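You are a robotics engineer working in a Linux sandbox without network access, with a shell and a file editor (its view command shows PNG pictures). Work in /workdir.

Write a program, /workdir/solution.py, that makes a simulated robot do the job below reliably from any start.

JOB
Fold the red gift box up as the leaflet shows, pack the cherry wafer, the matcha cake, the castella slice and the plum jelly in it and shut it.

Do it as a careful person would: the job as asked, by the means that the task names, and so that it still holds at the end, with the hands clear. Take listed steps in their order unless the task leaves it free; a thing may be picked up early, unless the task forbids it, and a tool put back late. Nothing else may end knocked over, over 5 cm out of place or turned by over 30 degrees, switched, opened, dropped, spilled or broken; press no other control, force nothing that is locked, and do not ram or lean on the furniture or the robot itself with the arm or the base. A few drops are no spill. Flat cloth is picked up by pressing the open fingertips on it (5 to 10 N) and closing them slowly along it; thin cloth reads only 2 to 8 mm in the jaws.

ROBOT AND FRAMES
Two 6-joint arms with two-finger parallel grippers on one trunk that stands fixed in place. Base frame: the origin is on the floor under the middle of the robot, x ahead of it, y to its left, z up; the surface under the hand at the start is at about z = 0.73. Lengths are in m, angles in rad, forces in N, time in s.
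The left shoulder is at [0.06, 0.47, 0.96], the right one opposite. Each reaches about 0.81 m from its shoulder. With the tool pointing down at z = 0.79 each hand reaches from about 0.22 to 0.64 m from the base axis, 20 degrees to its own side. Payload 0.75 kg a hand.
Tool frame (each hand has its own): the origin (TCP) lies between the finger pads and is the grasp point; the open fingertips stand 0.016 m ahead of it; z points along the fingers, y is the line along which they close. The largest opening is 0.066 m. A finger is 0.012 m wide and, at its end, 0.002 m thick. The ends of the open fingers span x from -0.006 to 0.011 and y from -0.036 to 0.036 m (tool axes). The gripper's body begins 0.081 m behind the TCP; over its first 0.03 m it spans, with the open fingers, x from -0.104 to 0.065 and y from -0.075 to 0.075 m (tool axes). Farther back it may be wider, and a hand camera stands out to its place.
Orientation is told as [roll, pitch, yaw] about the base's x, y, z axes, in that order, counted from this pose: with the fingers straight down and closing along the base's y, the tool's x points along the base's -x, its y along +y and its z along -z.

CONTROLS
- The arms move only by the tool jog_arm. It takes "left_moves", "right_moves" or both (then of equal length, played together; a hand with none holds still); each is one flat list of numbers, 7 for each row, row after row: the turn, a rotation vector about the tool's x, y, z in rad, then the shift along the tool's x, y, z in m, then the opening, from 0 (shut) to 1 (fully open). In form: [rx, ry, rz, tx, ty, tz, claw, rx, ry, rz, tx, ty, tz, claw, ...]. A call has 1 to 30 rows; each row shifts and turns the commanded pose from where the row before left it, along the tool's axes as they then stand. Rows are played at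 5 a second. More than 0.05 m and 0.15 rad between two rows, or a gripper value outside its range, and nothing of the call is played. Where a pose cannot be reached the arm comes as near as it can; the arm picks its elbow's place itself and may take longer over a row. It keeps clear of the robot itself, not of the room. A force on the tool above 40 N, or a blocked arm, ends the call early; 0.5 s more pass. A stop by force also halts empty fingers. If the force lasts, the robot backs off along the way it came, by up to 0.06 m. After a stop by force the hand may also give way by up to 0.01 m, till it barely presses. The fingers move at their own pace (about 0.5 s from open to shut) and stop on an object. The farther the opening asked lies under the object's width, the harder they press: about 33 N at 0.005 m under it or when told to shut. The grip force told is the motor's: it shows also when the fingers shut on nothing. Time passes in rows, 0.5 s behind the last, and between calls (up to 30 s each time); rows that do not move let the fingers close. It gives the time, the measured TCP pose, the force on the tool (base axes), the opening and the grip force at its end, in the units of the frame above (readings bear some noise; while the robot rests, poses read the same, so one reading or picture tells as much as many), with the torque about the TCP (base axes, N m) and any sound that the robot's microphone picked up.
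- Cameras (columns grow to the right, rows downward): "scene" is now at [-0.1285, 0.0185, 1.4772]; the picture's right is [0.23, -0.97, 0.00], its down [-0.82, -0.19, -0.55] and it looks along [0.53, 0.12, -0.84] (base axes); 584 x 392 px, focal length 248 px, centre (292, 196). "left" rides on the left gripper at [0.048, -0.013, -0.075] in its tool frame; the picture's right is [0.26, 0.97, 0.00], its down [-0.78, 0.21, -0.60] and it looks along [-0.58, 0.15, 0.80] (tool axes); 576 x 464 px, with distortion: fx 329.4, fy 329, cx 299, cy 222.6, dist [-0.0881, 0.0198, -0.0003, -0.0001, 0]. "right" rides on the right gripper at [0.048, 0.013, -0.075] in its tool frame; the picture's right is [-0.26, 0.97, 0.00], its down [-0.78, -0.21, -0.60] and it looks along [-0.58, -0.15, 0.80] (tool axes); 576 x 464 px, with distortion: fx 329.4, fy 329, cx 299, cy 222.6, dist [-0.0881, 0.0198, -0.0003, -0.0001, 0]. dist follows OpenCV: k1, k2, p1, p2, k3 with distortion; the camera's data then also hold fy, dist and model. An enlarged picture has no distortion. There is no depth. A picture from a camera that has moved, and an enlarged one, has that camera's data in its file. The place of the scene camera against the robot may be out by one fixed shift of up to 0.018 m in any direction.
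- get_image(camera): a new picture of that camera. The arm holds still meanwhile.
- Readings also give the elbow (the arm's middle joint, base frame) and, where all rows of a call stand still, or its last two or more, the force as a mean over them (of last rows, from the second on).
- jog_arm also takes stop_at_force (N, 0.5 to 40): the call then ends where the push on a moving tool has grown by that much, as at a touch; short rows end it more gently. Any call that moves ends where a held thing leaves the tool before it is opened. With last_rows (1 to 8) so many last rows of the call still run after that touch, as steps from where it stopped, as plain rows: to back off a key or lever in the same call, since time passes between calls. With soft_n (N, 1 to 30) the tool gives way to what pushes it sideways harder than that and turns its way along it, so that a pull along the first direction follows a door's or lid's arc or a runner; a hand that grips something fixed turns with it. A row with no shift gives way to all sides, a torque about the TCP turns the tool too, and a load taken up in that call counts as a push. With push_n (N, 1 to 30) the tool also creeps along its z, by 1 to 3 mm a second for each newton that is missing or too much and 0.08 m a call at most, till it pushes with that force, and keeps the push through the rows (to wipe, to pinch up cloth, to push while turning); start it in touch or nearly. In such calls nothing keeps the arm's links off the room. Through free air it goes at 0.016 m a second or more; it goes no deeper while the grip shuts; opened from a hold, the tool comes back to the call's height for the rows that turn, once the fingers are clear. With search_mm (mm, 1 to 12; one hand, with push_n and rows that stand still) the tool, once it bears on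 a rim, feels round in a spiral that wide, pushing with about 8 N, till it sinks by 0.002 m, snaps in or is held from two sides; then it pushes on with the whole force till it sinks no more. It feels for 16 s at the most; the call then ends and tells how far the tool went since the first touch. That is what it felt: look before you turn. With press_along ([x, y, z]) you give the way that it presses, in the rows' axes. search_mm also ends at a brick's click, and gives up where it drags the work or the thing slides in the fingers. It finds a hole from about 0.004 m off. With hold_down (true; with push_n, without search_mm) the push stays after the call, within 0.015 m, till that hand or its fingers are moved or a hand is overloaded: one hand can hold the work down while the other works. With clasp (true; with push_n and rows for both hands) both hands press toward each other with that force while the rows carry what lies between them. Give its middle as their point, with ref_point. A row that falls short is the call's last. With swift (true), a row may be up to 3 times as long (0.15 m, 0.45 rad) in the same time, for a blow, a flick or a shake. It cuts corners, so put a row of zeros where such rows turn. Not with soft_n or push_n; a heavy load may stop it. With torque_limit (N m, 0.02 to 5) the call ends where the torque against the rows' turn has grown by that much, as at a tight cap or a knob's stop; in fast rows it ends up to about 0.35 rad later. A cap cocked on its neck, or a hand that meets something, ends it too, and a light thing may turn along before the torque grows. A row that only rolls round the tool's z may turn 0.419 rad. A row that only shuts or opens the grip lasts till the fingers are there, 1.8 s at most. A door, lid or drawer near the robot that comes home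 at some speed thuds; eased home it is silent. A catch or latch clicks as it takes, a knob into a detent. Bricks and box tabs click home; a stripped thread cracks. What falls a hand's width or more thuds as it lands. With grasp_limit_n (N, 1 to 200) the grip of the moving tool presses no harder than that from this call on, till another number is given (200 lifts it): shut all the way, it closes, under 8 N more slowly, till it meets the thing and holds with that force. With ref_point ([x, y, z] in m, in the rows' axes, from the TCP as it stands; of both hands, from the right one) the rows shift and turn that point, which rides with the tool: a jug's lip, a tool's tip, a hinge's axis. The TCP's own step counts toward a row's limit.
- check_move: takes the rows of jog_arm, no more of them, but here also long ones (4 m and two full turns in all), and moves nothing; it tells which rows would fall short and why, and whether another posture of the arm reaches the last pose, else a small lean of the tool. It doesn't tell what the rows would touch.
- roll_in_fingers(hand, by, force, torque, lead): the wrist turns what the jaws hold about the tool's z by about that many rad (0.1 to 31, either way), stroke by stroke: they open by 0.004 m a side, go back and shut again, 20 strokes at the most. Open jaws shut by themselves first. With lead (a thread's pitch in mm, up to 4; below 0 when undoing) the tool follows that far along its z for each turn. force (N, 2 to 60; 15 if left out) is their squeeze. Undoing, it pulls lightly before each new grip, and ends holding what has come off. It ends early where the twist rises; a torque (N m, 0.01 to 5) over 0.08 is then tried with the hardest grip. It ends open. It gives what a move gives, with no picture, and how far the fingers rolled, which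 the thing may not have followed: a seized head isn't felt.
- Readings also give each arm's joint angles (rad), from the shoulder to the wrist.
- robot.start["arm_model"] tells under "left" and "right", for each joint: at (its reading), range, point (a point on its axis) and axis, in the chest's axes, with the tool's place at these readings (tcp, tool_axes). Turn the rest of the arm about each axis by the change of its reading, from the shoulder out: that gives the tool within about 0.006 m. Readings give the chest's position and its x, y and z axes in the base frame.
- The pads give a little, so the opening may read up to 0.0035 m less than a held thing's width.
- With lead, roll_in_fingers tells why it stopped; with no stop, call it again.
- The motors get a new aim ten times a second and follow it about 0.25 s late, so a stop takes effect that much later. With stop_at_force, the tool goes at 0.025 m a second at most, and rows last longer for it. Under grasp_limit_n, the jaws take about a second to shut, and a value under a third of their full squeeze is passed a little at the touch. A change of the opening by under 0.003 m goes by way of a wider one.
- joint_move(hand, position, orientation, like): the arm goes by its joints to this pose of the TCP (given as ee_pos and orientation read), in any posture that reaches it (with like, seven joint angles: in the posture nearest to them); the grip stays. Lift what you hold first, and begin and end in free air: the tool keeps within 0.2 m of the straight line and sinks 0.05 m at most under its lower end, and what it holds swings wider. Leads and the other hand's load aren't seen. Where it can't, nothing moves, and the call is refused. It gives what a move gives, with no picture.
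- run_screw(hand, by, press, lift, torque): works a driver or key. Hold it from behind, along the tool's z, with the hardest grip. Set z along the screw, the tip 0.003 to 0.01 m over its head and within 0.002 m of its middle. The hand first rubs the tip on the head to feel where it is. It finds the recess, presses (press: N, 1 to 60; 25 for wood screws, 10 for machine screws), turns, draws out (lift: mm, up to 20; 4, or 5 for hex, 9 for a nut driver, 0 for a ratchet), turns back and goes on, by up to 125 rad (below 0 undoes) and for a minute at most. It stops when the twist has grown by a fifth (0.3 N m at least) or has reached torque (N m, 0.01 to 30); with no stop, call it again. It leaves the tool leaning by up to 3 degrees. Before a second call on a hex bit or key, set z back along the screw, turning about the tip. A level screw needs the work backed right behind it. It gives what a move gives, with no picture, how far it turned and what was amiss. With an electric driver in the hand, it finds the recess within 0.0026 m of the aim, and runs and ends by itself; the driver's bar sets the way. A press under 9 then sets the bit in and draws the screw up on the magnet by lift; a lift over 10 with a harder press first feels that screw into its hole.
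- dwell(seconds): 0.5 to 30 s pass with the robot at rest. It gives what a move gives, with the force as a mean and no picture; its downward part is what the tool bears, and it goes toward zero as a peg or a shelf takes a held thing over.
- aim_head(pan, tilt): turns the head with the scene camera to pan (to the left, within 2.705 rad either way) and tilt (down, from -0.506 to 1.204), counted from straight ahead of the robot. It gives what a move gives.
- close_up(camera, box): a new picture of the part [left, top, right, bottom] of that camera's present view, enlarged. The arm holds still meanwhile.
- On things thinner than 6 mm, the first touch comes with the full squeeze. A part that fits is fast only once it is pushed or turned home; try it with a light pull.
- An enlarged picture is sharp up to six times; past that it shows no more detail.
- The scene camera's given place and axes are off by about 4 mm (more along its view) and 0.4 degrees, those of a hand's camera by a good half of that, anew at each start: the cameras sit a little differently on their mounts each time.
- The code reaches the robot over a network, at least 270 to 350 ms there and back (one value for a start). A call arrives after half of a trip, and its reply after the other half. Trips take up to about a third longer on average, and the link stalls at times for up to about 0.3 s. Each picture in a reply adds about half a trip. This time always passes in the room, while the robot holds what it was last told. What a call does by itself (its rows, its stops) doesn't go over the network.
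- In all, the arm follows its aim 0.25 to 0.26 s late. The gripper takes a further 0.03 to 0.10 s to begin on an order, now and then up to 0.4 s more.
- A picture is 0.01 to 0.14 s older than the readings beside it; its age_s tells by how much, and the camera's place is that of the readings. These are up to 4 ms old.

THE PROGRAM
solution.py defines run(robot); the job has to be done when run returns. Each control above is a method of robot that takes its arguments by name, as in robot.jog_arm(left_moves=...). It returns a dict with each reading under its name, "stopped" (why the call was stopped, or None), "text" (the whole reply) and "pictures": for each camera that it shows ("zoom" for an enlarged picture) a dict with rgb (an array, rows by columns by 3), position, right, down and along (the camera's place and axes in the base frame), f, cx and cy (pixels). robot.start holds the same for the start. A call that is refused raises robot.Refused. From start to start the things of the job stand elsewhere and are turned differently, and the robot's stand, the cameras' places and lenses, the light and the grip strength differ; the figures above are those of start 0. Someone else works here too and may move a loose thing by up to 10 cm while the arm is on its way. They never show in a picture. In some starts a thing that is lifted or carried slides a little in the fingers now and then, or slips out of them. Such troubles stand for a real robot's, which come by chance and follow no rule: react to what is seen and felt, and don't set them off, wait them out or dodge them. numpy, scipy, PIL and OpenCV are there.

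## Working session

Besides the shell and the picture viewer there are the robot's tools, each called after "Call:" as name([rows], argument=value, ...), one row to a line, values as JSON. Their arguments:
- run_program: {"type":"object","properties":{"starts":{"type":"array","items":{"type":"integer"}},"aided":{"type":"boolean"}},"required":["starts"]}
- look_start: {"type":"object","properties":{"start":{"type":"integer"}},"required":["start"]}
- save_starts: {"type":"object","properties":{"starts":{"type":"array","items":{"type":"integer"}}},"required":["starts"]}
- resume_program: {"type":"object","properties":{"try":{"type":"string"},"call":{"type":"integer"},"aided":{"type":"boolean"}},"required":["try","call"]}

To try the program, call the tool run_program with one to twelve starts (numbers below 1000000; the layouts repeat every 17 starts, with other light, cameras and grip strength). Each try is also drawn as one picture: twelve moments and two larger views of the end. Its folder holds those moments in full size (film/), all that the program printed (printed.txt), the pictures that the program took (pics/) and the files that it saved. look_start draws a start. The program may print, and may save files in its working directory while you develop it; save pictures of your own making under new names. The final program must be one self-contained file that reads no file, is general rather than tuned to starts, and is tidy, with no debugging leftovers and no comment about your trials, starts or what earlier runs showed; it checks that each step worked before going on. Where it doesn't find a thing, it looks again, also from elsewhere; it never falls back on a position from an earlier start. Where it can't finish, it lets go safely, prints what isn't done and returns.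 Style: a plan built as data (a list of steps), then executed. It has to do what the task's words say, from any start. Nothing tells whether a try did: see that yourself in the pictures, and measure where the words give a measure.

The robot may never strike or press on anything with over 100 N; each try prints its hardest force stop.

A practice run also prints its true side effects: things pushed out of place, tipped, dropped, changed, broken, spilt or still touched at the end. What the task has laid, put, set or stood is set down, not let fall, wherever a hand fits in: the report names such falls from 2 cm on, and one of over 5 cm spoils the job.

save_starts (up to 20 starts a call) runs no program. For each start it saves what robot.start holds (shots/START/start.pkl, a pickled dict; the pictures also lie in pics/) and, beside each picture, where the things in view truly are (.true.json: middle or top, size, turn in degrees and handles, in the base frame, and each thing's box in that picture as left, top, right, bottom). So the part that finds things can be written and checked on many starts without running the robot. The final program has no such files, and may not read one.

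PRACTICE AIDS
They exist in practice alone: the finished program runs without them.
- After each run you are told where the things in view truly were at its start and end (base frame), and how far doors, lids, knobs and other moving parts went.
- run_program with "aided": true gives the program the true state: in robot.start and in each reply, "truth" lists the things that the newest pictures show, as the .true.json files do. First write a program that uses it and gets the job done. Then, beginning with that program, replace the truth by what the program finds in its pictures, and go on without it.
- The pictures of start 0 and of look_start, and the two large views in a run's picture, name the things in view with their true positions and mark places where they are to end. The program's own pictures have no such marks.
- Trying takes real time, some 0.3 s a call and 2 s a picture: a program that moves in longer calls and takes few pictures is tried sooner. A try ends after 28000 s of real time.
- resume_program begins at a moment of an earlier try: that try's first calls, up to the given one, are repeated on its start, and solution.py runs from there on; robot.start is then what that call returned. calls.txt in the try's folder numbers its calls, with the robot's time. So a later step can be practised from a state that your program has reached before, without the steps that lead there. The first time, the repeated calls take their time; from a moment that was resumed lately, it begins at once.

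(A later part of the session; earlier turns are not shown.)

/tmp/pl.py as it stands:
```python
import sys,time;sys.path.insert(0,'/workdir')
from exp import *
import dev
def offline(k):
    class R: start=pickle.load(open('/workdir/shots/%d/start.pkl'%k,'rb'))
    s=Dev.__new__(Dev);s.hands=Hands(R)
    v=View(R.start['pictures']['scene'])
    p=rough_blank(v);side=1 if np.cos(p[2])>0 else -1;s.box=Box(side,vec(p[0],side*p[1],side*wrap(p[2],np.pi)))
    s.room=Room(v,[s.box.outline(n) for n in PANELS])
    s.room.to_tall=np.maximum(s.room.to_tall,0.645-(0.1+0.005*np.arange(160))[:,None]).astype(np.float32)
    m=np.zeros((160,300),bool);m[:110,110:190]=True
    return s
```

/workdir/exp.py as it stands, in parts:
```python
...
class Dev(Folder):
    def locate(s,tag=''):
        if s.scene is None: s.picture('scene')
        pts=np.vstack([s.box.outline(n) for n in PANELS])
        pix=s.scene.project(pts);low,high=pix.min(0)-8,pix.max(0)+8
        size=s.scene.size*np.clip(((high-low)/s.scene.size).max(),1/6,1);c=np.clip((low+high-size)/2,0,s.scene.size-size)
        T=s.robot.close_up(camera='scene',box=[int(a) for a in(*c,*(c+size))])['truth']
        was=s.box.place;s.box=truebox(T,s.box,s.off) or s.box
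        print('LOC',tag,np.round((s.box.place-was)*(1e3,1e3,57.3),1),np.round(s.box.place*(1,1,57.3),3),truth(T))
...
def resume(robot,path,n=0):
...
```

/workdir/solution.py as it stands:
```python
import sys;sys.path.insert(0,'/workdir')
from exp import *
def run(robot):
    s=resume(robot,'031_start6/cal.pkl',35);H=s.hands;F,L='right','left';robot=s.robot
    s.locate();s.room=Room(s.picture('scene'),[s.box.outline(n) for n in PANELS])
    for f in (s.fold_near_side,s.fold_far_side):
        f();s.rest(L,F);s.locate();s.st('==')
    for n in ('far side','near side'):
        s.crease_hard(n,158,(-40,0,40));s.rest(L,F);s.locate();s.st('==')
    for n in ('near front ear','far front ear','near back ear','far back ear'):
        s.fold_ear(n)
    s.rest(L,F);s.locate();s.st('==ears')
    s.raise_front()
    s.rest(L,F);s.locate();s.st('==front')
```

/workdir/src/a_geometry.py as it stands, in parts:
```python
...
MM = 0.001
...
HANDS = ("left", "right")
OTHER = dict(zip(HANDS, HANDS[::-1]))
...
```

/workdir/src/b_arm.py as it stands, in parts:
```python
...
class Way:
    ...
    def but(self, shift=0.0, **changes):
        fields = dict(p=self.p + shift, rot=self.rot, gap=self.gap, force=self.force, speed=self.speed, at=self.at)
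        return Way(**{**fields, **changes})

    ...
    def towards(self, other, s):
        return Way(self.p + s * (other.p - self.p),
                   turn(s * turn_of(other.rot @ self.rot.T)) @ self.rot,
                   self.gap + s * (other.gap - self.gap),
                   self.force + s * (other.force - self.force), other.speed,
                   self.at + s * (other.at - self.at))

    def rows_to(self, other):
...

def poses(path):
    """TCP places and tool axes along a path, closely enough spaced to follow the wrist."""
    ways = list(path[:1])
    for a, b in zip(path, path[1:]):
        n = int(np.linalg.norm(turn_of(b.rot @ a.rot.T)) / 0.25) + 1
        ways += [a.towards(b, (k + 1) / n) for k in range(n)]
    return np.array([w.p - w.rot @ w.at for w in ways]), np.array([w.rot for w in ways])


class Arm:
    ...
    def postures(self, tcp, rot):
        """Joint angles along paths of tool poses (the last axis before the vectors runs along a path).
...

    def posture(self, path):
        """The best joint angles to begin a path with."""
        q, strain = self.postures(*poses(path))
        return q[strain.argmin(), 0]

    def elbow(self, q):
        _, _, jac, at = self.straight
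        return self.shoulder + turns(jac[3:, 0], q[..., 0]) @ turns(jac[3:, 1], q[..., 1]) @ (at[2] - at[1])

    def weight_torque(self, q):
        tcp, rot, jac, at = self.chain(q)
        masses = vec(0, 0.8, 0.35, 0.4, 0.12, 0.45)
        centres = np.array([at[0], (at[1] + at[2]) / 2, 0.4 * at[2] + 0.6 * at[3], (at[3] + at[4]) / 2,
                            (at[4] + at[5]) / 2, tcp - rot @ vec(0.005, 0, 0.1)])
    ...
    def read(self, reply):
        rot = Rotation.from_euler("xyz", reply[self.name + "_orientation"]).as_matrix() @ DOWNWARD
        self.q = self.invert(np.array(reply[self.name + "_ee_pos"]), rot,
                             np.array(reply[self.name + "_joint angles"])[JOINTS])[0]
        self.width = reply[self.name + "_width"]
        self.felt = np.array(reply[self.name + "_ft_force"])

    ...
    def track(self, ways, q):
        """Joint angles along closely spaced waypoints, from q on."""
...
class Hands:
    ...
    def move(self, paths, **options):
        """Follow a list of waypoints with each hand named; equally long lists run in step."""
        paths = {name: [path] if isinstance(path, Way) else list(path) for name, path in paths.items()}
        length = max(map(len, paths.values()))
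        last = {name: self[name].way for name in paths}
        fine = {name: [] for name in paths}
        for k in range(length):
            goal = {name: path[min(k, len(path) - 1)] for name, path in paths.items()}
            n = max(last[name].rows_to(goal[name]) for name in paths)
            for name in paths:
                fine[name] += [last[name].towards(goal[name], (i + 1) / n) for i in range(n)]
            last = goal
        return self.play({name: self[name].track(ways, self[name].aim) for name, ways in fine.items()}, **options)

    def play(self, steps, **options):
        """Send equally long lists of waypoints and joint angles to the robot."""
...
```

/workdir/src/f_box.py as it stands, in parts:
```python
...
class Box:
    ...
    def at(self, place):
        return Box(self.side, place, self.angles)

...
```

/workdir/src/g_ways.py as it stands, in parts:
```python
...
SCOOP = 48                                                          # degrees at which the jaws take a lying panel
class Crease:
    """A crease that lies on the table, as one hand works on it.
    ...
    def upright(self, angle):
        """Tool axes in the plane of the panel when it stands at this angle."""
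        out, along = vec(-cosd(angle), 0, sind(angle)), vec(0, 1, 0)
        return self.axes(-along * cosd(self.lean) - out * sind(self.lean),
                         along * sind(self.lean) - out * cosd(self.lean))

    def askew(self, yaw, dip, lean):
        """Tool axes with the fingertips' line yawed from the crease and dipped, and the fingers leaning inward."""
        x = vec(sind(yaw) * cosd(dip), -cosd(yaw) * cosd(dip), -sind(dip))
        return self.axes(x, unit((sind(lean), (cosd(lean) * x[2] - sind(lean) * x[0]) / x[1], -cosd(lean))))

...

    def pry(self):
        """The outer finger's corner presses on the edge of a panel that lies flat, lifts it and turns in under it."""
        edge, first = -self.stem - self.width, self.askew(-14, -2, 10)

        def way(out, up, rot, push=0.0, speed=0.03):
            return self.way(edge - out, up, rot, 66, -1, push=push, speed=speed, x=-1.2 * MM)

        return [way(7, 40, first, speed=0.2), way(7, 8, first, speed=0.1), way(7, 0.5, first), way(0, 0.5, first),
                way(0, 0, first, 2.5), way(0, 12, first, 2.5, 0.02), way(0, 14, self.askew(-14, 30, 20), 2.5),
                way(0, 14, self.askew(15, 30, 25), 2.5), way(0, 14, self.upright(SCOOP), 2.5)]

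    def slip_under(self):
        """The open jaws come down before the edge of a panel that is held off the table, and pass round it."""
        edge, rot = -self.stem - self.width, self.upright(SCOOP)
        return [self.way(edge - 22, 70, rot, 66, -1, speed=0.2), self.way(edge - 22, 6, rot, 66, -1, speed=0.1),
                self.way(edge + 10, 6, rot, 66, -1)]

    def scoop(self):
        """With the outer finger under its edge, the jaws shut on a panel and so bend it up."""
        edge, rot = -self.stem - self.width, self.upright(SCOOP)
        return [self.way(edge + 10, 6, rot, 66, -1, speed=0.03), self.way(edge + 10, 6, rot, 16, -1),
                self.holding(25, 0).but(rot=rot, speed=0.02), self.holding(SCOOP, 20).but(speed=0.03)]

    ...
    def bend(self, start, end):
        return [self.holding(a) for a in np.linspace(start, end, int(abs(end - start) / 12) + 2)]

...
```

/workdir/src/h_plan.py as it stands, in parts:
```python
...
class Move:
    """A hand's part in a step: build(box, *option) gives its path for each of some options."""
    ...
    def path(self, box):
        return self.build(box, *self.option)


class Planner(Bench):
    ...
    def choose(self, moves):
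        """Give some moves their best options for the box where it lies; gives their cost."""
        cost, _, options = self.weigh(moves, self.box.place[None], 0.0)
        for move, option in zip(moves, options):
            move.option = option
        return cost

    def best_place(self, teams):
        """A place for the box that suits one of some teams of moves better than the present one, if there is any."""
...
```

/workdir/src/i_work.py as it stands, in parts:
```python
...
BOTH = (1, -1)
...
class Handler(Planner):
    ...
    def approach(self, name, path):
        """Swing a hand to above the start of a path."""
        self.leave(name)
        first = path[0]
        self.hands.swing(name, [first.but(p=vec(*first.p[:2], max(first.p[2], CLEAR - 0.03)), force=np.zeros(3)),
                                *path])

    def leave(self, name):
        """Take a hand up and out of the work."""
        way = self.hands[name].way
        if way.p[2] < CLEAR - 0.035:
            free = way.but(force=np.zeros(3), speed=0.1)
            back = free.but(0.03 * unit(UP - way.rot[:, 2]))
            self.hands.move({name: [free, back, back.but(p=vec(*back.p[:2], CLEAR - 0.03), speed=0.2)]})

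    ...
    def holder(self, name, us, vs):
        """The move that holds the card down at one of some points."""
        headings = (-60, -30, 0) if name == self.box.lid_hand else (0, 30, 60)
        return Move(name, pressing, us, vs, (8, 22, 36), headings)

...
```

```bash
cd /workdir/runs; for d in 01[5-9]* 02[0-1]*; do echo "=== $d"; grep -v "^import\|^from" $d/solution.py | cut -c1-200 | tail -n +3 | head -18; echo "--"; cut -c1-170 $d/printed.txt | tail -12; done | head -230
```

```text
=== 015_start6
    F.o[0]-=0.065;A=H['right']
    RR=axes(F.d(0.5,0.35,-1),F.d(1,0,0));AT=TIP-vec(0,JAW/2,0)
    def w(u,z,sp=0.04,f=(0,0,0)): return Way(F.p(u,-10,z),RR,JAW,f,sp,AT)
    H.move({'right':[w(-152,80,.2)]});print(H.reply['text'][:300])
    rows=[]
    for z in range(75,-20,-5): rows+=A.row(w(-152,z))
    r=robot.check_move(right_moves=rows);print(r['text'],list(r))
    r=H.take(robot.jog_arm(right_moves=rows));print(r['text'][:1500],list(r))
    b.picture('right');b.picture('scene')
--
right_orientation: [0.333, 0.307, -1.405]
right_ft_force: [-2.5, -4.7, 2.9]
right_wrist_torque: [-0.07, 0.05, -0.04]
right_width: 0.066
right_gripper_force: 0.1
right_joint angles: [1.164, 0.506, 0.0, 1.951, -0.456, 0.276, 3.033]
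right_elbow: [0.1401, -0.2902, 1.1918]
right hand out of reach, approached as far as the arm can: row 11 (row 11: the arm would meet the robot's body; short by 0.005 m and 0.0 rad)
right joints allow a turn about the tool's z of: [0.0, 0.0]
chest position: [-0.0, -0.0001, 0.9601]
chest axes: [[1.0, 0.0, 0.0], [0.0, 1.0, 0.0], [0.0, 0.0, 1.0]]
head pan, tilt: [0.002, 0.93] ['stopped', 'text', 't', 'left_ee_pos', 'left_orientation', 'left_ft_force', 'left_wrist_torque', 'left_width', 'left_gripper_force', 'left_
=== 016_start6
    b.picture('scene');A=H['right'];off=place-vec(0.454,-0.016,np.radians(5.2))
    hold=Way(F.p(10,20,4),leaning(H['left'],F.p(10,20,4),20),0.06)
    H.move({'left':[hold.but(0.1*UP),hold.but(0.01*UP),hold.but(speed=0.03),hold.but(force=-12*UP)]});rep(b,F,'hold',0,['left'])
    for k in range(3):
        hold=hold.but(vec(-0.035,0,0),force=-12*UP,speed=0.05)
        H.move({'left':hold});rep(b,F,'drag',k==2,['left'])
    retruth(b,F,off)
    hold=Way(H['left'].tip()[0]-MM*UP,hold.rot,0.06,-16*UP);H.move({'left':hold})
    RR=axes(F.d(0.32,0.35,-1),F.d(-1,0,0));AT=TIP+vec(0,JAW/2,0)
    def w(u,z,sp=0.04,f=(0,0,0)): return Way(F.p(u,-10,z),RR,JAW,f,sp,AT)
    def pol(th,r): return w(-91.7-r*cosd(th),1.5+r*sind(th))
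    def st(tag): 
        a=A;e=F.inv(a.tip(AT)[0]);print(tag,np.round(e,1),np.round(e-F.inv(a.way.p),1),np.round(F.R.T@a.felt),ang(b,'left side'),boxpos(b),[v for k,v in H.reply.items() if 'reach' in k])
    H.move({'right':[w(-152,80,.2),w(-152,10,.1),w(-152,-12),w(-134,-12)]});st('under');rep(b,F,'',1,[])
    for th in(-5,5,15,25):
        H.move({'right':pol(th,40)});st(th)
    H.move({'right':pol(-5,40)});st('back')
    for th in(25,35,45):
--
25 [-152.5  -13.    70.8] [-24.6  -3.   52.4] [-1. -1. -4.] 0.3 ([0.373, -0.005, 0.731], 5.0) []
back [-155.5  -14.6   50.6] [-24.   -4.6  52.6] [1. 1. 3.] 0.3 ([0.373, -0.005, 0.731], 5.0) []
25 [-150.8  -13.    71. ] [-22.8  -3.   52.6] [-1. -1. -3.] 0.3 ([0.373, -0.005, 0.731], 5.0) []
35 [-148.   -12.5   76.4] [-23.5  -2.5  52. ] [-1. -1. -4.] 0.3 ([0.373, -0.005, 0.731], 5.0) []
45 [-142.4  -12.5   83. ] [-22.4  -2.5  53.3] [-1. -1. -4.] 0.3 ([0.373, -0.005, 0.731], 5.0) []
back [-155.   -14.5   54.5] [-23.3  -4.5  53. ] [1. 1. 4.] 0.3 ([0.373, -0.005, 0.731], 5.0) []
45 [-143.7  -13.1   82.2] [-23.8  -3.1  52.4] [-0. -1. -4.] 0.3 ([0.372, -0.005, 0.731], 5.0) []
60 [-135.1  -12.5   89. ] [-23.4  -2.5  52.9] [-2. -1. -4.] 0.3 ([0.372, -0.005, 0.731], 5.0) []
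75 [-126.   -13.6   90.8] [-24.   -3.6  50.7] [-3. -5.  2.] 0.3 ([0.372, -0.005, 0.731], 5.0) []
 104.4  box [0.372, -0.005, 0.731] 5 tilt 0 
back [-157.   -14.3   53.8] [-25.3  -4.3  52.3] [1. 1. 2.] 0.3 ([0.372, -0.004, 0.731], 5.0) []
20s [-159.1  -16.    50.8] [-27.4  -6.   49.3] [ 0. -0.  2.] 0.3 ([0.372, -0.004, 0.731], 5.0) []
=== 017_start6
    b.picture('scene');A=H['right'];off=place-vec(0.454,-0.016,np.radians(5.2))
    hold=Way(F.p(35,5,5),leaning(H['left'],F.p(35,5,4),25),0.06)
    H.move({'left':[hold.but(0.1*UP),hold.but(0.01*UP),hold.but(speed=0.03),hold.but(force=-20*UP)]})
    def R(psi,phi,lam):
        t=vec(sind(psi)*cosd(phi),-cosd(psi)*cosd(phi),-sind(phi))
        z=unit(vec(sind(lam),(sind(lam)*t[0]-cosd(lam)*t[2])/-t[1],-cosd(lam)))
        return F.R@np.stack([t,np.cross(z,t),z],1)
    CA,CB=vec(-1.2,33,16)*MM,vec(8.5,33,16)*MM
    def w(u,z,rot,f=0,sp=0.03,at=CA): return Way(F.p(u,0,z),rot,JAW,F.d(1,0,0)*f,sp,at)
    def st(tag): 
        e=F.inv(A.tip(CA)[0]);print(tag,np.round(e,1),np.round(F.inv(A.tip(CB)[0]),1),'lag',np.round(F.inv(A.tip(A.way.at)[0])-F.inv(A.way.p),1),ang(b,'left side'),boxpos(b)[0][:2],np.round(A.q[3:],1)
    R1=R(-10,0,20);f=4
    H.move({'right':[w(-147,60,R1,0,.2),w(-147,8,R1,0,.1),w(-147,1.5,R1),w(-140,1.5,R1),w(-140,1.5,R1,f)]});st('in')
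    H.move({'right':w(-140,4,R(-10,10,24),f)});st('roll10')
    H.move({'right':w(-140,7,R(-10,25,30),f)});st('roll25')
    H.move({'right':w(-140,7,R(5,25,35),f)});st('yaw5')
    R3=R(20,25,40)
    H.move({'right':w(-140,7,R3,f)});st('yaw20');rep(b,F,'',1,[])
--
45 [-122.7    7.8   32.6] [-119.7   -0.5   28.5] lag [-1.1 -0.5  0.1] 0.0 [0.455, -0.015] [-2.7  0.3  1.8] 
back [-132.     8.7   10.1] [-129.     0.5    6. ] lag [0.6 0.5 1.1] -0.0 [0.455, -0.015] [-2.7  0.4  1.9] 
70 [-108.2    7.    40.5] [-105.2   -1.2   36.5] lag [-0.5 -1.2 -0.7] 0.0 [0.455, -0.015] [-2.7  0.3  1.8] 
back [-132.4    7.6   10. ] [-129.4   -0.6    6. ] lag [ 0.2 -0.6  1.1] -0.0 [0.455, -0.015] [-2.7  0.4  1.9] 
90 [-107.2   10.4   39.3] [-104.1    2.1   35.3] lag [-12.4   2.1  -4.2] 0.0 [0.456, -0.014] [-2.7  0.2  1.8] 
 111.2  box [0.456, -0.014, 0.731] 6 tilt 0 
back [-131.4    8.3   10.1] [-128.4    0.     5.9] lag [1.1 0.  1.1] 0.0 [0.456, -0.014] [-2.8  0.4  1.9] 
110 [-101.1   14.    37.1] [-97.8   5.8  33. ] lag [-19.1   5.8  -4.2] 0.1 [0.461, -0.01] [-2.8  0.2  1.9] 
back [-132.5    8.1   10.1] [-129.5   -0.1    6. ] lag [ 0.1 -0.1  1.1] -0.0 [0.461, -0.009] [-2.8  0.4  1.9] 
130 [-91.8  17.3  31.6] [-88.5   9.1  27.6] lag [-21.2   9.1  -3. ] 0.0 [0.468, -0.003] [-2.9  0.2  1.9] 
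back [-134.     6.8    7.5] [-131.    -1.4    3.4] lag [-1.5 -1.4 -1.4] 0.0 [0.468, -0.003] [-2.7  0.4  1.9] 
20s [-133.3    9.     7.8] [-130.3    0.8    3.7] lag [-0.8  0.8 -1.1] 0.0 [0.467, -0.003] [-2.7  0.4  1.9] 
=== 018_start6
    b.picture('scene');A=H['right'];off=place-vec(0.454,-0.016,np.radians(5.2))
    hold=Way(F.p(50,25,5),leaning(H['left'],F.p(50,25,4),28),0.06)
    H.move({'left':[hold.but(0.1*UP),hold.but(0.01*UP),hold.but(speed=0.03),hold.but(force=-22*UP)]})
    def R(psi,phi,lam):
        t=vec(sind(psi)*cosd(phi),-cosd(psi)*cosd(phi),-sind(phi))
        z=unit(vec(sind(lam),(sind(lam)*t[0]-cosd(lam)*t[2])/-t[1],-cosd(lam)))
        return F.R@np.stack([t,np.cross(z,t),z],1)
    CA,CB=vec(-1.2,33,16)*MM,vec(8.5,33,16)*MM
    def w(u,z,rot,f=0,sp=0.03,at=CA,gap=JAW): return Way(F.p(u,10,z),rot,gap,F.d(1,0,0)*f,sp,at-vec(0,JAW-gap,0)/2)
    def st(tag): 
        e=F.inv(A.tip(CA)[0]);g=F.inv(A.tip(CB)[0]);return '%s A%.1f,%.1f B%.1f,%.1f a%s|'%(tag,e[0],e[2],g[0],g[2],ang(b,'left side'))
    for f,lift,lam in[(5,7,12),(7,7,12),(5,7,22),(7,8,22)]:
        R1=R(-8,0,lam);o=''
        H.move({'right':[w(-147,40,R1,0,.2),w(-147,8,R1,0,.1),w(-147,1,R1),w(-140,1.2,R1),w(-140,1.2,R1,f)]});o+=st('in')
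        H.move({'right':w(-140,lift,R1,f,0.01)});o+=st('lift')
        H.move({'right':w(-140,lift+.5,R(-3,25,lam+5),f)});o+=st('roll')
        H.move({'right':w(-140,lift+.5,R(15,28,lam+10),f)});o+=st('yaw')
        R3=R(20,25,42)
--
  File "<frozen runpy>", line 88, in _run_code
  File "solution.py", line 26, in run
    H.move({'right':[w(-147,15,R3)]});retruth(b,F,off)
    ~~~~~~^^^^^^^^^^^^^^^^^^^^^^^^^^^
  File "/workdir/src/b_arm.py", line 198, in move
    rows = {name + "_moves": [a for way in ways[k:k + 30] for a in self[name].row(way)]
                                                                   ~~~~~~~~~~~~~~^^^^^
  File "/workdir/src/b_arm.py", line 148, in row
    raise Trouble("the %s hand cannot reach %s" % (self.name, np.round(way.p, 3)))
a_geometry.Trouble: the right hand cannot reach [ 0.321 -0.02   0.74 ]
=== 019_start6
    b.picture('scene');A=H['right'];off=place-vec(0.454,-0.016,np.radians(5.2))
    hold=Way(F.p(116,75,5),leaning(H['left'],F.p(116,75,4),28),0.03)
    H.move({'left':[hold.but(0.1*UP),hold.but(0.01*UP),hold.but(speed=0.03),hold.but(force=-15*UP)]})
    def R(psi,phi,lam):
        t=vec(sind(psi)*cosd(phi),-cosd(psi)*cosd(phi),-sind(phi))
        z=unit(vec(sind(lam),(sind(lam)*t[0]-cosd(lam)*t[2])/-t[1],-cosd(lam)))
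        return F.R@np.stack([t,np.cross(z,t),z],1)
    CA,CB=vec(-1.2,33,16)*MM,vec(8.5,33,16)*MM
    V=[65]
    def w(u,z,rot,f=0,sp=0.03,at=CA,gap=JAW): return Way(F.p(u,V[0],z),rot,gap,F.d(1,0,0)*f,sp,at-vec(0,JAW-gap,0)/2)
    def st(tag): 
        e=F.inv(A.tip(CA)[0]);g=F.inv(A.tip(CB)[0]);z=[t['centre'][2] for t in H.reply['truth'] if t['name']=='red gift box left side']
        return '%s A%.1f,%.1f B%.1f,%.1f a%s z%s|'%(tag,e[0],e[2],g[0],g[2],ang(b,'left side'),z)
    for f,lift,lam in[(2.5,12,15),(3.5,12,15)]:
        R1=R(-14,8,lam);o=''
        H.move({'right':[w(-147,40,R1,0,.2),w(-147,8,R1,0,.1),w(-147,1,R1),w(-140,1.2,R1),w(-140,1.2,R1,f)]});o+=st('in')
        H.move({'right':w(-140,lift,R1,f,0.02)});o+=st('lift')
        H.move({'right':w(-140,lift+2,R(-14,30,lam+10),f)});o+=st('roll')
--
2.5 12 15 in A-139.5,2.9 B-141.7,1.6 a-0.0 z[0.732]|lift A-118.0,14.9 B-120.5,13.5 a-0.0 z[0.732]|roll A-124.5,14.4 B-126.7,9.6 a-0.0 z[0.732]|yaw A-123.9,13.2 B-122.0,8.
3.5 12 15 in A-139.5,3.1 B-141.6,1.8 a-0.0 z[0.732]|lift A-109.7,11.6 B-112.2,10.3 a-0.0 z[0.732]|roll A-119.2,14.7 B-121.5,9.9 a-0.0 z[0.732]|yaw A-116.8,15.3 B-115.0,10
=== 020_start6
    b.picture('scene');A=H['right'];off=place-vec(0.454,-0.016,np.radians(5.2))
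    hold=Way(F.p(116,75,5),leaning(H['left'],F.p(116,75,4),28),0.03)
    H.move({'left':[hold.but(0.1*UP),hold.but(0.01*UP),hold.but(speed=0.03),hold.but(force=-15*UP)]})
    def R(psi,phi,lam):
        t=vec(sind(psi)*cosd(phi),-cosd(psi)*cosd(phi),-sind(phi))
        z=unit(vec(sind(lam),(sind(lam)*t[0]-cosd(lam)*t[2])/-t[1],-cosd(lam)))
        return F.R@np.stack([t,np.cross(z,t),z],1)
    CA,CB=vec(-1.2,33,16)*MM,vec(8.5,33,16)*MM
    V=[65]
    def w(u,z,rot,f=0,sp=0.03,at=CA,gap=JAW): return Way(F.p(u,V[0],z),rot,gap,F.d(1,0,0)*f,sp,at-vec(0,JAW-gap,0)/2)
    def st(tag): 
        e=F.inv(A.tip(CA)[0]);g=F.inv(A.tip(CB)[0]);z=[t['centre'][2] for t in H.reply['truth'] if t['name']=='red gift box left side']
        return '%s A%.1f,%.1f B%.1f,%.1f a%s z%s|'%(tag,e[0],e[2],g[0],g[2],ang(b,'left side'),z)
    for f,lift,lam in[(2.5,12,10),(3.5,12,8),(2,12,5)]:
        R1=R(-14,-2,lam);o=''
        H.move({'right':[w(-147,40,R1,0,.2),w(-147,8,R1,0,.1),w(-147,0.5,R1),w(-140,0.5,R1),w(-140,0,R1,f)]});o+=st('in')
        H.move({'right':w(-140,lift,R1,f,0.02)});o+=st('lift')
        H.move({'right':w(-140,lift+2,R(-14,30,lam+10),f)});o+=st('roll')
--
45 lag [-12.1   2.1 -11.7] 22.9 [0.456, -0.016, 0.731]
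back lag [2.4 1.  1.6] 0.8 [0.456, -0.016, 0.731]
70 lag [-0.3  0.3 -0.5] 5.6 [0.456, -0.016, 0.731]
back lag [2.  1.3 1.3] 0.5 [0.456, -0.016, 0.731]
90 lag [-0.9 -0.2 -1.6] 5.5 [0.456, -0.016, 0.731]
 119.4  box [0.456, -0.016, 0.731] 4 tilt 0; Lside 5.5; Rside 1.5; Rlid wing 0.8 
back lag [2.3 1.6 1.6] 0.9 [0.456, -0.016, 0.731]
110 lag [ 0.4  0.5 -3.5] 5.5 [0.456, -0.016, 0.731]
back lag [2.8 2.7 1.5] 0.8 [0.456, -0.016, 0.731]
130 lag [ 0.6  0.6 -2.3] 5.5 [0.456, -0.016, 0.731]
back lag [2.9 2.  1.4] 0.7 [0.456, -0.016, 0.731]
20s lag [3.1 4.3 1.1] 0.7 [0.456, -0.016, 0.731]
=== 021_start6
    b.picture('scene');A=H['right'];off=place-vec(0.454,-0.016,np.radians(5.2))
    hold=Way(F.p(116,75,5),leaning(H['left'],F.p(116,75,4),28),0.03)
    H.move({'left':[hold.but(0.1*UP),hold.but(0.01*UP),hold.but(speed=0.03),hold.but(force=-15*UP)]})
    def R(psi,phi,lam):
        t=vec(sind(psi)*cosd(phi),-cosd(psi)*cosd(phi),-sind(phi))
        z=unit(vec(sind(lam),(sind(lam)*t[0]-cosd(lam)*t[2])/-t[1],-cosd(lam)))
        return F.R@np.stack([t,np.cross(z,t),z],1)
    CA,CB=vec(-1.2,33,16)*MM,vec(8.5,33,16)*MM
    V=[65]
    def w(u,z,rot,f=0,sp=0.03,at=CA,gap=JAW): return Way(F.p(u,V[0],z),rot,gap,F.d(1,0,0)*f,sp,at-vec(0,JAW-gap,0)/2)
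    def st(tag): 
        e=F.inv(A.tip(CA)[0]);g=F.inv(A.tip(CB)[0]);z=[t['centre'][2] for t in H.reply['truth'] if t['name']=='red gift box left side']
        return '%s A%.1f,%.1f B%.1f,%.1f a%s z%s|'%(tag,e[0],e[2],g[0],g[2],ang(b,'left side'),z)
    for f,lift,lam in[(2.5,12,10),(3.5,12,8),(2,12,5)]:
        R1=R(-14,-2,lam);o=''
        H.move({'right':[w(-147,40,R1,0,.2),w(-147,8,R1,0,.1),w(-147,0.5,R1),w(-140,0.5,R1),w(-140,0,R1,f)]});o+=st('in')
        H.move({'right':w(-140,lift,R1,f,0.02)});o+=st('lift')
        H.move({'right':w(-140,lift+2,R(-14,30,lam+10),f)});o+=st('roll')
--
 lag [ 1.6 -0.5 -1.1] 23.2 [0.455, -0.015, 0.731]
25:29.3(-2.8,4.3) 35:32.0(-1.0,3.0) 45:38.3(1.1,2.3) 55:47.6(0.5,4.3) 65:56.7(-1.3,7.5) 75:64.5(-0.5,7.9) 85:94.2(-0.8,6.2) 90:99.7(-1.0,3.9)
 122.6  box [0.455, -0.015, 0.731] 4 tilt 0; Lside 99.7; Rside 1.5; Rlid wing 1 
free 88.8 free 57.2 free 52.7 free 52.7
 lag [-1.2 -1.  -1.8] 52.7 [0.455, -0.015, 0.731]
35:52.7(-0.1,0.8) 50:52.7(-4.8,5.9) 65:58.3(-2.2,3.7) 80:71.9(2.0,-0.1) 90:85.2(1.1,1.3) 100:94.6(2.2,0.5) 110:106.2(3.2,-0.6) 120:120.2(1.3,1.1) 130:129.7(0.2,1.8)
 142.4  box [0.455, -0.015, 0.731] 4 tilt 0; Lside 129.9; Rside 1.5; Rlid wing 0.9 
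free 131.1 free 85.6 free 72.0 free 62.8
 lag [ 1.3  0.7 -0.4] 62.8 [0.455, -0.015, 0.731]
20s lag [-1.2 -1.6 -4.2] 57.6 [0.455, -0.014, 0.731]
20s lag [-2.  -1.8 -5.3] 55.9 [0.455, -0.014, 0.731]
20s lag [-2.4 -1.9 -6.1] 55.2 [0.455, -0.014, 0.731]
```

```bash
cd /workdir/runs; for d in 02[2-6]*; do echo "=== $d"; grep -n "dwell" $d/solution.py | cut -c1-260 | head -5; echo "--"; cut -c1-220 $d/printed.txt | tail -12; done | head -120; cut -c1-330 021*/printed.txt | head -4;  cut -c1-330 020*/printed.txt | head -3
```

```text
=== 022_start6
43:        if wait: H.take(robot.dwell(seconds=wait))
47:    for k in range(2): H.take(robot.dwell(seconds=30));st('30s')
--
150 lag [10.6 -5.3  6.3] 146.0 [0.458, -0.008, 0.731]
free lag [3.3 0.  1.5] 80.8 [0.458, -0.008, 0.731]
165 lag [13.7 -8.8  7.2] 159.0 [0.46, -0.006, 0.731]
 158.0  box [0.46, -0.006, 0.731] 3 tilt 0; Lside 159.8; Lback ear -73.8; Rside 1.4; Lfront ear -73.8; front wall 1.1; Rlid wing 0.8 
free lag [ 3.7 -1.8  3.3] 89.1 [0.46, -0.006, 0.731]
178 lag [18.1 -9.3 13.6] 161.6 [0.46, -0.004, 0.731]
 166.2  box [0.46, -0.004, 0.731] 3 tilt 0; Lside 161.6; Lback ear -78.9; Lfront ear -78.9; Rside 1.4; front wall 1.1; Rlid wing 0.8 
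free lag [39.  -5.1 32.5] 82.4 [0.46, -0.004, 0.732]
178 lag [ 43.1 -22.6  21.3] 138.3 [0.46, -0.004, 0.731]
free lag [36.1 -5.1 31.7] 82.5 [0.455, -0.006, 0.731]
30s lag [ 9.4 -1.8  3.9] 82.8 [0.453, -0.008, 0.731]
30s lag [ 9.2 -1.7  5.8] 82.8 [0.453, -0.008, 0.731]
=== 023_start6
44:        for k in range(0,wait,30): H.take(robot.dwell(seconds=min(30,wait)))
48:    for k in range(3): H.take(robot.dwell(seconds=30));st('30s')
--
free lag [ 3.4 -0.6  1.5] 18.8 [0.456, -0.017, 0.731]
0 16.7 16.7 free 16.7
0 16.7 16.7 free 16.7
0 16.7 16.7 free 16.7
10 16.7 16.7 free 16.7
30 16.7 16.6 free 16.6
60 16.6 16.6 free 16.6
120 16.6 16.6 free 16.6
240 16.6 16.5 free 16.5
30s lag [10.3  1.3  0.6] 16.5 [0.456, -0.015, 0.731]
30s lag [10.3  2.1  2.5] 16.5 [0.456, -0.015, 0.731]
30s lag [10.1  2.1  3.7] 16.5 [0.456, -0.015, 0.731]
=== 024_start6
38:        for k in range(0,wait,30): H.take(robot.dwell(seconds=min(30,wait)))
--
 101.9  box [0.43, -0.047, 0.731] 5 tilt 0; Lside 114.2; Rside 1.2 
free after 0 106.8 lag [-0.  -0.1  1.2] w 39.9 [0.752] box [0.418, -0.048, 0.732] 5 tilt 0; Lside 60.2; Rside 1.1
130 111.7 lag [2.8 1.6 2.6] w 1.9 [0.75] box [0.416, -0.044, 0.732] 6 tilt 0; Lside 128.8; Rside 1
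free after 10 126.9 lag [ 1.1  1.  -0.5] w 39.8 [0.755] box [0.416, -0.044, 0.732] 5 tilt 0; Lside 76.5; Rside 1
130 132.1 lag [ 0.6  0.  -0.4] w 1.9 [0.75] box [0.416, -0.043, 0.732] 6 tilt 0; Lside 128.9; Rside 1
free after 20 157.3 lag [ 0.6 -1.2 -0.5] w 40.0 [0.755] box [0.415, -0.045, 0.732] 6 tilt 0; Lside 76.6; Rside 1
130 162.1 lag [ 1.  -0.3 -0.4] w 1.8 [0.75] box [0.416, -0.042, 0.732] 6 tilt 0; Lside 129; Rside 1
free after 30 197.4 lag [ 0.1 -1.2  0. ] w 40.0 [0.755] box [0.415, -0.045, 0.732] 6 tilt 0; Lside 76.7; Rside 0.9
130 202.4 lag [ 0.9  0.1 -0.4] w 1.9 [0.75] box [0.416, -0.041, 0.731] 5 tilt 0; Lside 128.9; Rside 0.9
free after 60 268.3 lag [-0.4 -0.8 -0.8] w 39.6 [0.755] box [0.415, -0.043, 0.732] 5 tilt 0; Lside 76.9; Rside 0.9
130 273.2 lag [ 0.5 -0.9 -0.4] w 2.1 [0.75] box [0.416, -0.041, 0.731] 6 tilt 0; Lside 128.9; Rside 0.9
free after 120 400.9 lag [ 0.7 -1.2 -0.1] w 39.9 [0.755] box [0.416, -0.043, 0.732] 5 tilt 0; Lside 76.9; Rside 0.7
=== 025_start6
--
-0.2 48 0 6 x0 0.338 right hand would fall short: row 10, 11, 12, 13, 14, 15, 16, 17, 18, 19, 20, 21, 22, 23, 24, 25, 26, 27, 28, 29, 30 (row 10: the arm would meet the robot's body; short by 0.006 m and 0.0 rad; no clea
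   model [9]
-0.2 48 15 25 x0 0.338 right hand would fall short: row 10, 11, 12, 13, 14, 15, 16, 17, 18, 19, 20, 21, 22, 23, 24, 25, 26, 27, 28, 29, 30 (row 10: the arm would meet the robot's body; short by 0.006 m and 0.0 rad; no cl
   model [10]
-0.2 65 15 25 x0 0.338 right hand would fall short: row 14, 15, 16, 17, 18, 19, 20, 21, 22, 23, 24, 25, 26, 27, 28, 29, 30 (row 14: the arm would meet the robot's body; short by 0.008 m and 0.0 rad; no clear posture reac
   model [14]
-0.2 90 0 30 x0 0.338 right hand would fall short: row 23, 24, 25, 26, 27, 28, 29, 30 (row 23: the arm would meet the robot's body; short by 0.005 m and 0.0 rad; no clear posture reaches the last pose from here)
   model [29]
-0.2 90 30 30 x0 0.338 right hand would fall short: row 20, 21, 22, 23, 24, 25, 26, 27, 28, 29, 30 (row 20: the arm would meet the robot's body; short by 0.003 m and 0.0 rad; no clear posture reaches the last pose from h
   model [21]
-0.2 90 -20 30 x0 0.338 right hand would fall short: row 23, 24, 25, 26, 27, 28, 29, 30 (row 23: the arm would meet the robot's body; short by 0.005 m and 0.0 rad; no clear posture reaches the last pose from here)
   model [21]
=== 026_start6
14:    H.move({F:c.bend(90,131)});H.take(robot.dwell(seconds=5));s.st('130',F)
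26:    H.move({F:c.bend(48,131)});H.take(robot.dwell(seconds=5));s.st('130',F)
--
    self.take(self.robot.joint_move(
              ~~~~~~~~~~~~~~~~~~~~~^
        hand=name, position=tcp.tolist(), like=np.insert(q, 2, 0.0).tolist(),
        ^^^^^^^^^^^^^^^^^^^^^^^^^^^^^^^^^^^^^^^^^^^^^^^^^^^^^^^^^^^^^^^^^^^^^
        orientation=Rotation.from_matrix(rot @ DOWNWARD).as_euler("xyz").tolist()))
        ^^^^^^^^^^^^^^^^^^^^^^^^^^^^^^^^^^^^^^^^^^^^^^^^^^^^^^^^^^^^^^^^^^^^^^^^^^
    return self._answer()
           ~~~~~~~~~~~~^^
Refused: it found no way there; nothing moved
2.5 12 10 in A-139.5,1.4 B-141.7,1.8 a-0.0 z[0.732]|lift A-138.9,10.1 B-141.1,10.5 a-0.0 z[0.739]|roll A-139.2,11.9 B-141.1,7.1 a0.3 z[0.741]|yaw A-140.0,10.6 B-138.0,5.8 a0.3 z[0.74]|lean A-134.6,12.9 B-131.6,8.8 a1.1 z[0.747]| ([0.455, -0.017, 0.738], 6.0)
8 lag [ 2.2 -2.3 -4. ] 1.5 [0.455, -0.016, 0.736]
 89.8  box [0.455, -0.016, 0.736] 6 tilt 3; Lside 1.5; Rside 3; back wall 0.8; Rlid wing 0.9 
held lag [ 2.4 -1.  -3.9] 13.7 [0.456, -0.017, 0.731]
2.5 12 10 in A-139.0,1.4 B-141.2,1.8 a-0.0 z[0.732]|lift A-138.5,11.3 B-140.7,11.7 a0.0 z[0.74]|roll A-138.8,11.8 B-140.8,7.0 a0.3 z[0.741]|yaw A-139.9,11.4 B-137.7,6.7 a0.3 z[0.741]|lean A-135.3,12.8 B-132.3,8.6 a0.8 z[0.745]| ([0.456, -0.017, 0.738], 6.0)
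8 lag [ 2.1 -2.3 -3.9] 1.3 [0.456, -0.017, 0.736]
 90.0  box [0.456, -0.017, 0.736] 6 tilt 3; Lside 1.3; Rside 2.9; back wall 0.8; Rlid wing 0.8 
```

```bash
cd /workdir; cat > solution.py <<'E'
import sys;sys.path.insert(0,'/workdir')
from exp import *
def zbox(s):
    t=[t for t in s.hands.reply['truth'] if t['name']=='red gift box']
    return (t[0]['centre'][2]-0.731)*1e3 if t else -9
def run(robot):
    s=resume(robot,'043_start6/n53.pkl',53);H=s.hands;F,L='right','left';robot=s.robot
    s.leave(F);s.locate()
    A=H[F]
    def attempt(spot,down,push,dip,dz=0,du=0,lift=12,lean=10):
        c=Crease(s.box,'near side',F,spot,1);edge=-c.width;first=c.askew(-14,dip,lean)
        def way(out,up,rot,push=0.0,speed=0.03,down=0):
            return c.way(edge-out+du,up+dz,rot,66,-1,push=push,down=down,speed=speed,x=-1.2*MM)
        def st(tag):
            p=c.basis.T@(A.tip(A.way.at)[0]-c.origin)*1e3
            return ' %s %.1f,%.1f z%.0f|'%(tag,p[0]-edge,p[2],zbox(s))
        P=[way(7,40,first,speed=0.2),way(7,8,first,speed=0.1)]
        s.approach(F,P+c.pry()+c.scoop());o=''
        H.move({F:P+[way(6,0.5,first),way(6,0,first,down=down)]});o+=st('dn')
        H.move({F:[way(0,0,first,down=down),way(0,0,first,push,down=down),way(0,0,first,push,down=down/2),way(0,0,first,push)]});o+=st('in')
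        H.move({F:[way(0,lift,first,push,0.02)]});o+=st('lift')
        H.move({F:[way(0,lift+2,c.askew(-14,30,20),push)]});o+=st('roll')
        H.move({F:[way(0,lift+2,c.askew(15,30,25),push)]});o+=st('yaw')
        H.move({F:[way(0,lift+2,c.upright(SCOOP),push)]});o+=st('lean')
        print((spot,down,push,dip,dz,du,lift,lean),o,np.round(A.q[3:],1))
        H.move({F:[way(0,6,c.upright(SCOOP)),way(15,6,c.upright(SCOOP)),way(15,60,c.upright(SCOOP),speed=0.1)]})
        s.locate()
    for a in [(50,0,2.5,-2),(50,3,2.5,-2),(50,3,2.5,-6),(50,3,4,-6),(50,3,3.2,-6,2,0),(50,3,3.2,-6,-2,-3)]:
        attempt(*a)
E
```

```text
(no output)
```

Call:
resume_program(try="043_start6", call=53, aided=true)

```text
start 6: the program crashed; ended at 177 s after 25 calls; force stops 0; side effects: gb box right side is still touched; gb box right back ear is still touched; picture: runs/044_start6/film.png
truly, at the start (base frame, m): red gift box middle [0.454, -0.016, 0.731], turned 5.0 degrees; cherry wafer middle [0.376, 0.439, 0.743], turned -66.0 degrees; red gift box inside top [0.454, -0.014, 0.733], turned 5.0 degrees; matcha cake middle [0.369, -0.412, 0.743], turned 13.0 degrees; castella slice middle [0.469, 0.476, 0.743], turned -71.0 degrees; plum jelly middle [0.341, -0.316, 0.743], turned 22.0 degrees; red gift box left front ear middle [0.349, -0.134, 0.731], turned to -0.0 degrees (shut 90.0, open 0.0); red gift box left side middle [0.339, -0.027, 0.731], turned to 0.0 degrees (shut 90.0, open 0.0); red gift box left lid wing middle [0.329, 0.183, 0.731], turned to 0.0 degrees (shut 90.0, open 0.0); red gift box front wall middle [0.464, -0.121, 0.731], turned to -0.0 degrees (shut 90.0, open 0.0); red gift box lid middle [0.434, 0.19, 0.731], turned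 to 0.0 degrees (shut 90.0, open 0.0); red gift box wall top middle [0.466, -0.148, 0.731], turned to -0.0 degrees (shut 90.0, open 0.0); red gift box inner wall middle [0.469, -0.175, 0.731], turned to 0.0 degrees (shut 90.0, open 0.0); red gift box lid flap middle [0.425, 0.285, 0.731], turned to 0.0 degrees (shut 90.0, open 0.0); red gift box left back ear middle [0.329, 0.078, 0.731], turned to 0.0 degrees (shut 90.0, open 0.0); red gift box back wall middle [0.444, 0.09, 0.731], turned to -0.0 degrees (shut 90.0, open 0.0)
truly, at the end (base frame, m): red gift box middle [0.464, 0.032, 0.731], turned 15.0 degrees; cherry wafer middle [0.376, 0.439, 0.743], turned -66.0 degrees; red gift box inside top [0.463, 0.034, 0.733], turned 15.0 degrees; matcha cake middle [0.369, -0.412, 0.743], turned 13.0 degrees; castella slice middle [0.469, 0.476, 0.743], turned -71.0 degrees; plum jelly middle [0.341, -0.316, 0.743], turned 22.0 degrees; red gift box right back ear middle [0.548, 0.164, 0.731], turned to 0.1 degrees (shut 90.0, open 0.0); red gift box right side middle [0.576, 0.063, 0.731], turned to 0.0 degrees (shut 90.0, open 0.0); red gift box left side middle [0.352, 0.002, 0.732], turned to 0.9 degrees (shut 90.0, open 0.0); red gift box back wall middle [0.436, 0.134, 0.732], turned to 0.1 degrees (shut 90.0, open 0.0); red gift box left back ear middle [0.325, 0.103, 0.732], turned to 0.1 degrees (shut 90.0, open 0.0); red gift box right lid wing middle [0.51, 0.262, 0.732], turned to 0.6 degrees (shut 90.0, open 0.0); red gift box lid middle [0.41, 0.231, 0.732], turned to -0.1 degrees (shut 90.0, open 0.0); red gift box left front ear middle [0.381, -0.102, 0.732], turned to -0.0 degrees (shut 90.0, open 0.0); red gift box right front ear middle [0.604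, -0.041, 0.732], turned to -0.0 degrees (shut 90.0, open 0.0); red gift box left lid wing middle [0.307, 0.206, 0.732], turned to 0.2 degrees (shut 90.0, open 0.0)
truly, parts that move: red gift box left front ear turns from 90 (shut) to 0 (open) degrees: -0 at the start, -0 to -0 on the way, -0 at the end; red gift box left side turns from 90 (shut) to 0 (open) degrees: 0 at the start, 0 to 0.9 on the way, 0.9 at the end; red gift box left lid wing turns from 90 (shut) to 0 (open) degrees: 0 at the start, 0 to 0.2 on the way, 0.2 at the end; red gift box front wall turns from 90 (shut) to 0 (open) degrees: -0 at the start, -0 to -0 on the way, -0 at the end; red gift box lid turns from 90 (shut) to 0 (open) degrees: 0 at the start, -0.1 to 0.1 on the way, -0.1 at the end; red gift box wall top turns from 90 (shut) to 0 (open) degrees: -0 at the start, -0.1 to -0 on the way, -0.1 at the end; red gift box inner wall turns from 90 (shut) to 0 (open) degrees: 0 at the start, 0 to 0.2 on the way, 0.1 at the end; red gift box lid flap turns from 90 (shut) to 0 (open) degrees: 0 at the start, 0 to 0.1 on the way, 0.1 at the end
LOC  [1.9 0.2 0.2] [ 0.465  0.035 13.766] box [0.46, 0.034, 0.732] 14 tilt 0
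(50, 0, 2.5, -2, 0, 0, 12, 10)  dn -7.7,0.7 z1| in 1.2,0.6 z0| lift 1.1,10.8 z4| roll 13.2,15.5 z0| yaw 15.4,16.9 z0| lean 13.3,17.1 z0| [ 0.7 -0.2 -1.6]
LOC  [ 1.6 -0.9  0.6] [ 0.467  0.034 14.373] box [0.462, 0.033, 0.731] 14 tilt 0
(50, 3, 2.5, -2, 0, 0, 12, 10)  dn -8.0,0.5 z0| in 0.6,0.5 z0| lift 1.0,11.9 z5| roll 1.5,13.1 z6| yaw 1.6,12.4 z5| lean 3.6,13.3 z6| [ 0.6 -0.2 -1.6]
LOC  [ 2.2 -1.4  1.1] [ 0.469  0.033 15.458] box [0.464, 0.032, 0.731] 15 tilt 0; Lside 0.9; Rlid wing 0.6
Traceback (most recent call last):
  File "solution.py", line 29, in run
    attempt(*a)
    ~~~~~~~^^^^
  File "solution.py", line 19, in attempt
    H.move({F:P+[way(6,0.5,first),way(6,0,first,down=down)]});o+=st('dn')
    ~~~~~~^^^^^^^^^^^^^^^^^^^^^^^^^^^^^^^^^^^^^^^^^^^^^^^^^^^
  File "/workdir/src/b_arm.py", line 282, in move
    return self.play({name: self[name].track(ways, self[name].aim) for name, ways in fine.items()}, **options)
                            ~~~~~~~~~~~~~~~~^^^^^^^^^^^^^^^^^^^^^^
  File "/workdir/src/b_arm.py", line 211, in track
    raise Trouble("the %s hand cannot reach %s" % (self.name, np.round(way.p, 3)))
a_geometry.Trouble: the right hand cannot reach [0.314 0.042 0.8  ]
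```

```bash
cd /workdir; python3 - <<'E'
p='src/g_ways.py';t=open(p).read()
a=t.index("    def pry(self):");b=t.index("    def slip_under(")
new='''    def pry(self, push=4.0, lift=10):
        """A corner of the outer finger presses on the edge of a flat panel and lifts it; the other turns in under it."""
        edge, sense = -self.stem - self.width, np.sign(self.lean)

        def way(out, up, yaw=-14, dip=-5, lean=10, **changes):
            return self.way(edge - out, up, self.askew(sense * yaw, sense * dip, lean), 66, -1,
                            x=(3.65 - 4.85 * sense) * MM, **{"speed": 0.03, **changes})

        under = way(0, lift + 2, 15, 30, 25, push=push)
        return [way(6, 40, speed=0.2), way(6, 8, speed=0.1), way(6, 0), way(6, 0, down=3), way(0, 0, push=push, down=3),
                way(0, 0, push=push, down=1.5), way(0, 0, push=push), way(0, lift / 2, dip=5, lean=13, push=push),
                way(0, lift + 2, dip=30, lean=20, push=push), under,
                under.but(rot=self.upright(SCOOP), force=under.force / 2)]

'''
t=t[:a]+new+t[b:]
open(p,'w').write(t)
p='src/b_arm.py';t=open(p).read()
old=t[t.index("    def posture(self, path):"):t.index("    def elbow(")]
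new='''    def posture(self, path):
        """The best joint angles to begin a path with."""
        q, strain = self.postures(*poses(path))
        starts = q[strain.argsort(), 0]
        for start in starts[:2 * (strain.min() > 1)]:
            try:
                self.track(in_rows({self.name: path[0]}, {self.name: path})[self.name], start)
                return start
            except Trouble:
                continue
        return starts[0]

'''
t=t.replace(old,new)
old=t[t.index("        length = max(map(len, paths.values()))"):t.index("        return self.play({name: self[name].track(ways")]
t=t.replace(old,"        fine = in_rows({name: self[name].way for name in paths}, paths)\n")
t=t.replace('''def poses(path):''','''def in_rows(last, paths):
    """The waypoints of each row that leads the hands, in step, from their last waypoints along their paths."""
    fine = {name: [] for name in paths}
    for k in range(max(map(len, paths.values()))):
        goal = {name: path[min(k, len(path) - 1)] for name, path in paths.items()}
        n = max(last[name].rows_to(goal[name]) for name in paths)
        for name in paths:
            fine[name] += [last[name].towards(goal[name], (i + 1) / n) for i in range(n)]
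        last = goal
    return fine


def poses(path):''')
open(p,'w').write(t)
E
cat > /tmp/t3.py <<'E'
import sys;sys.path.insert(0,'/tmp')
from pl import *
for k in range(17):
    s=offline(k)
    def build(box, hand, spot, along, lean):
        crease = Crease(box, 'near side', hand, spot, along, lean)
        return crease.pry() + crease.scoop() + crease.bend(SCOOP, 70)
    F,L=s.box.front_hand,s.box.lid_hand
    pairs = [(Move(hand, build, [hand], [spot], BOTH,(30,-30)), s.holder(OTHER[hand], [116], [np.clip(spot+w,-65,65) for w in (-15,0,15)])) for hand in HANDS for spot in (-60,-30,0,30,60)]
    t=time.time();print(k,np.round(s.box.place*(1,1,57.3),2),end='');p=s.best_place(pairs)
    if p is not None: s.box=s.box.at(p)
    team=min(pairs,key=s.choose);print('     ',round(s.choose(team),1),[m.option for m in team],round(time.time()-t,1))
E
sed -i 's/headings = (-60, -30, 0) if name == self.box.lid_hand else (0, 30, 60)/headings = (-60, -30, 0) if name == self.box.lid_hand else (0, 30, 60)/' src/i_work.py; python3 /tmp/t3.py | sed 's/np.int64//'
```

```text
0 [ 0.41 -0.13  6.  ]  place 12.5 -> 1.6 [  0.38   -0.02  -25.002]
      1.3 [('left', 60, 1, -30), (116, (45), 22, 60)] 3.8
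1 [ 0.46 -0.01 12.  ]  place 4.6 -> 1.0 [  0.38   -0.04  -30.002]
      0.6 [('left', 60, 1, -30), (116, (45), 22, 60)] 3.5
2 [ 0.45  0.07 12.  ]  place 3.0 -> 1.1 [  0.38   -0.02  -30.002]
      0.7 [('left', 30, 1, -30), (116, (15), 22, 60)] 3.0
3 [ 0.49 -0.04 12.  ]  place 6.0 -> 1.9 [ 0.48  -0.04  20.001]
      1.8 [('right', 30, -1, -30), (116, (45), 36, -60)] 3.2
4 [ 0.51  0.02 -9.  ]  place 4.1 -> 0.5 [  0.44   -0.    -35.003]
      0.3 [('left', 0, 1, -30), (116, (-15), 22, 60)] 3.5
5 [0.49 0.03 0.  ]  place 4.7 -> 0.9 [  0.4    -0.04  -30.002]
      0.6 [('left', 30, 1, -30), (116, (15), 22, 60)] 4.1
6 [ 0.47 -0.01  6.  ]  place 2.9 -> 0.7 [  0.4    -0.04  -35.003]
      0.3 [('left', 30, 1, -30), (116, (15), 22, 60)] 2.9
7 [ 0.46 -0.14 -3.  ]  place 10.3 -> 1.2 [  0.38   -0.12  -30.002]
      1.0 [('right', 60, 1, -30), (116, (45), 22, 30)] 2.9
8 [ 0.44 -0.14  3.  ]  place 11.3 -> 1.2 [  0.38   -0.12  -35.003]
      0.6 [('right', 60, 1, -30), (116, (45), 22, 30)] 2.6
9 [  0.48   0.02 -21.  ]  place 1.6 -> 0.4 [  0.46    0.02  -35.003]
      0.3 [('right', -30, 1, -30), (116, (-45), 22, 60)] 3.2
10 [ 0.46 -0.04 -3.  ]  place 4.0 -> 0.7 [  0.4    -0.04  -35.003]
      0.3 [('left', 30, 1, -30), (116, (15), 22, 60)] 3.4
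11 [ 0.46 -0.02  6.  ]  place 3.6 -> 0.8 [  0.4    -0.12  -35.003]
      0.5 [('right', 60, 1, -30), (116, (45), 22, 30)] 3.7
12 [ 0.45 -0.01  9.  ]  place 3.4 -> 1.2 [  0.38   -0.02  -30.002]
      0.7 [('left', 30, 1, -30), (116, (15), 22, 60)] 3.7
13 [ 0.41 -0.08 33.  ]  place 0.9 -> 0.9 [  0.4    -0.04  -35.003]
      0.9 [('left', 60, -1, -30), (116, (65), 22, -60)] 3.9
14 [  0.47   0.03 -15.  ]  place 3.4 -> 0.5 [  0.42   -0.04  -35.003]
      0.3 [('left', 30, 1, -30), (116, (15), 22, 60)] 3.5
15 [ 0.45 -0.09 -3.  ]  place 4.1 -> 1.0 [  0.4    -0.16  -35.003]
      0.7 [('left', 60, 1, -30), (116, (45), 22, 30)] 3.0
16 [ 0.45 -0.03 -3.  ]  place 4.1 -> 0.8 [  0.38   -0.06  -35.003]
      0.3 [('left', 60, 1, -30), (116, (45), 22, 60)] 3.2
```

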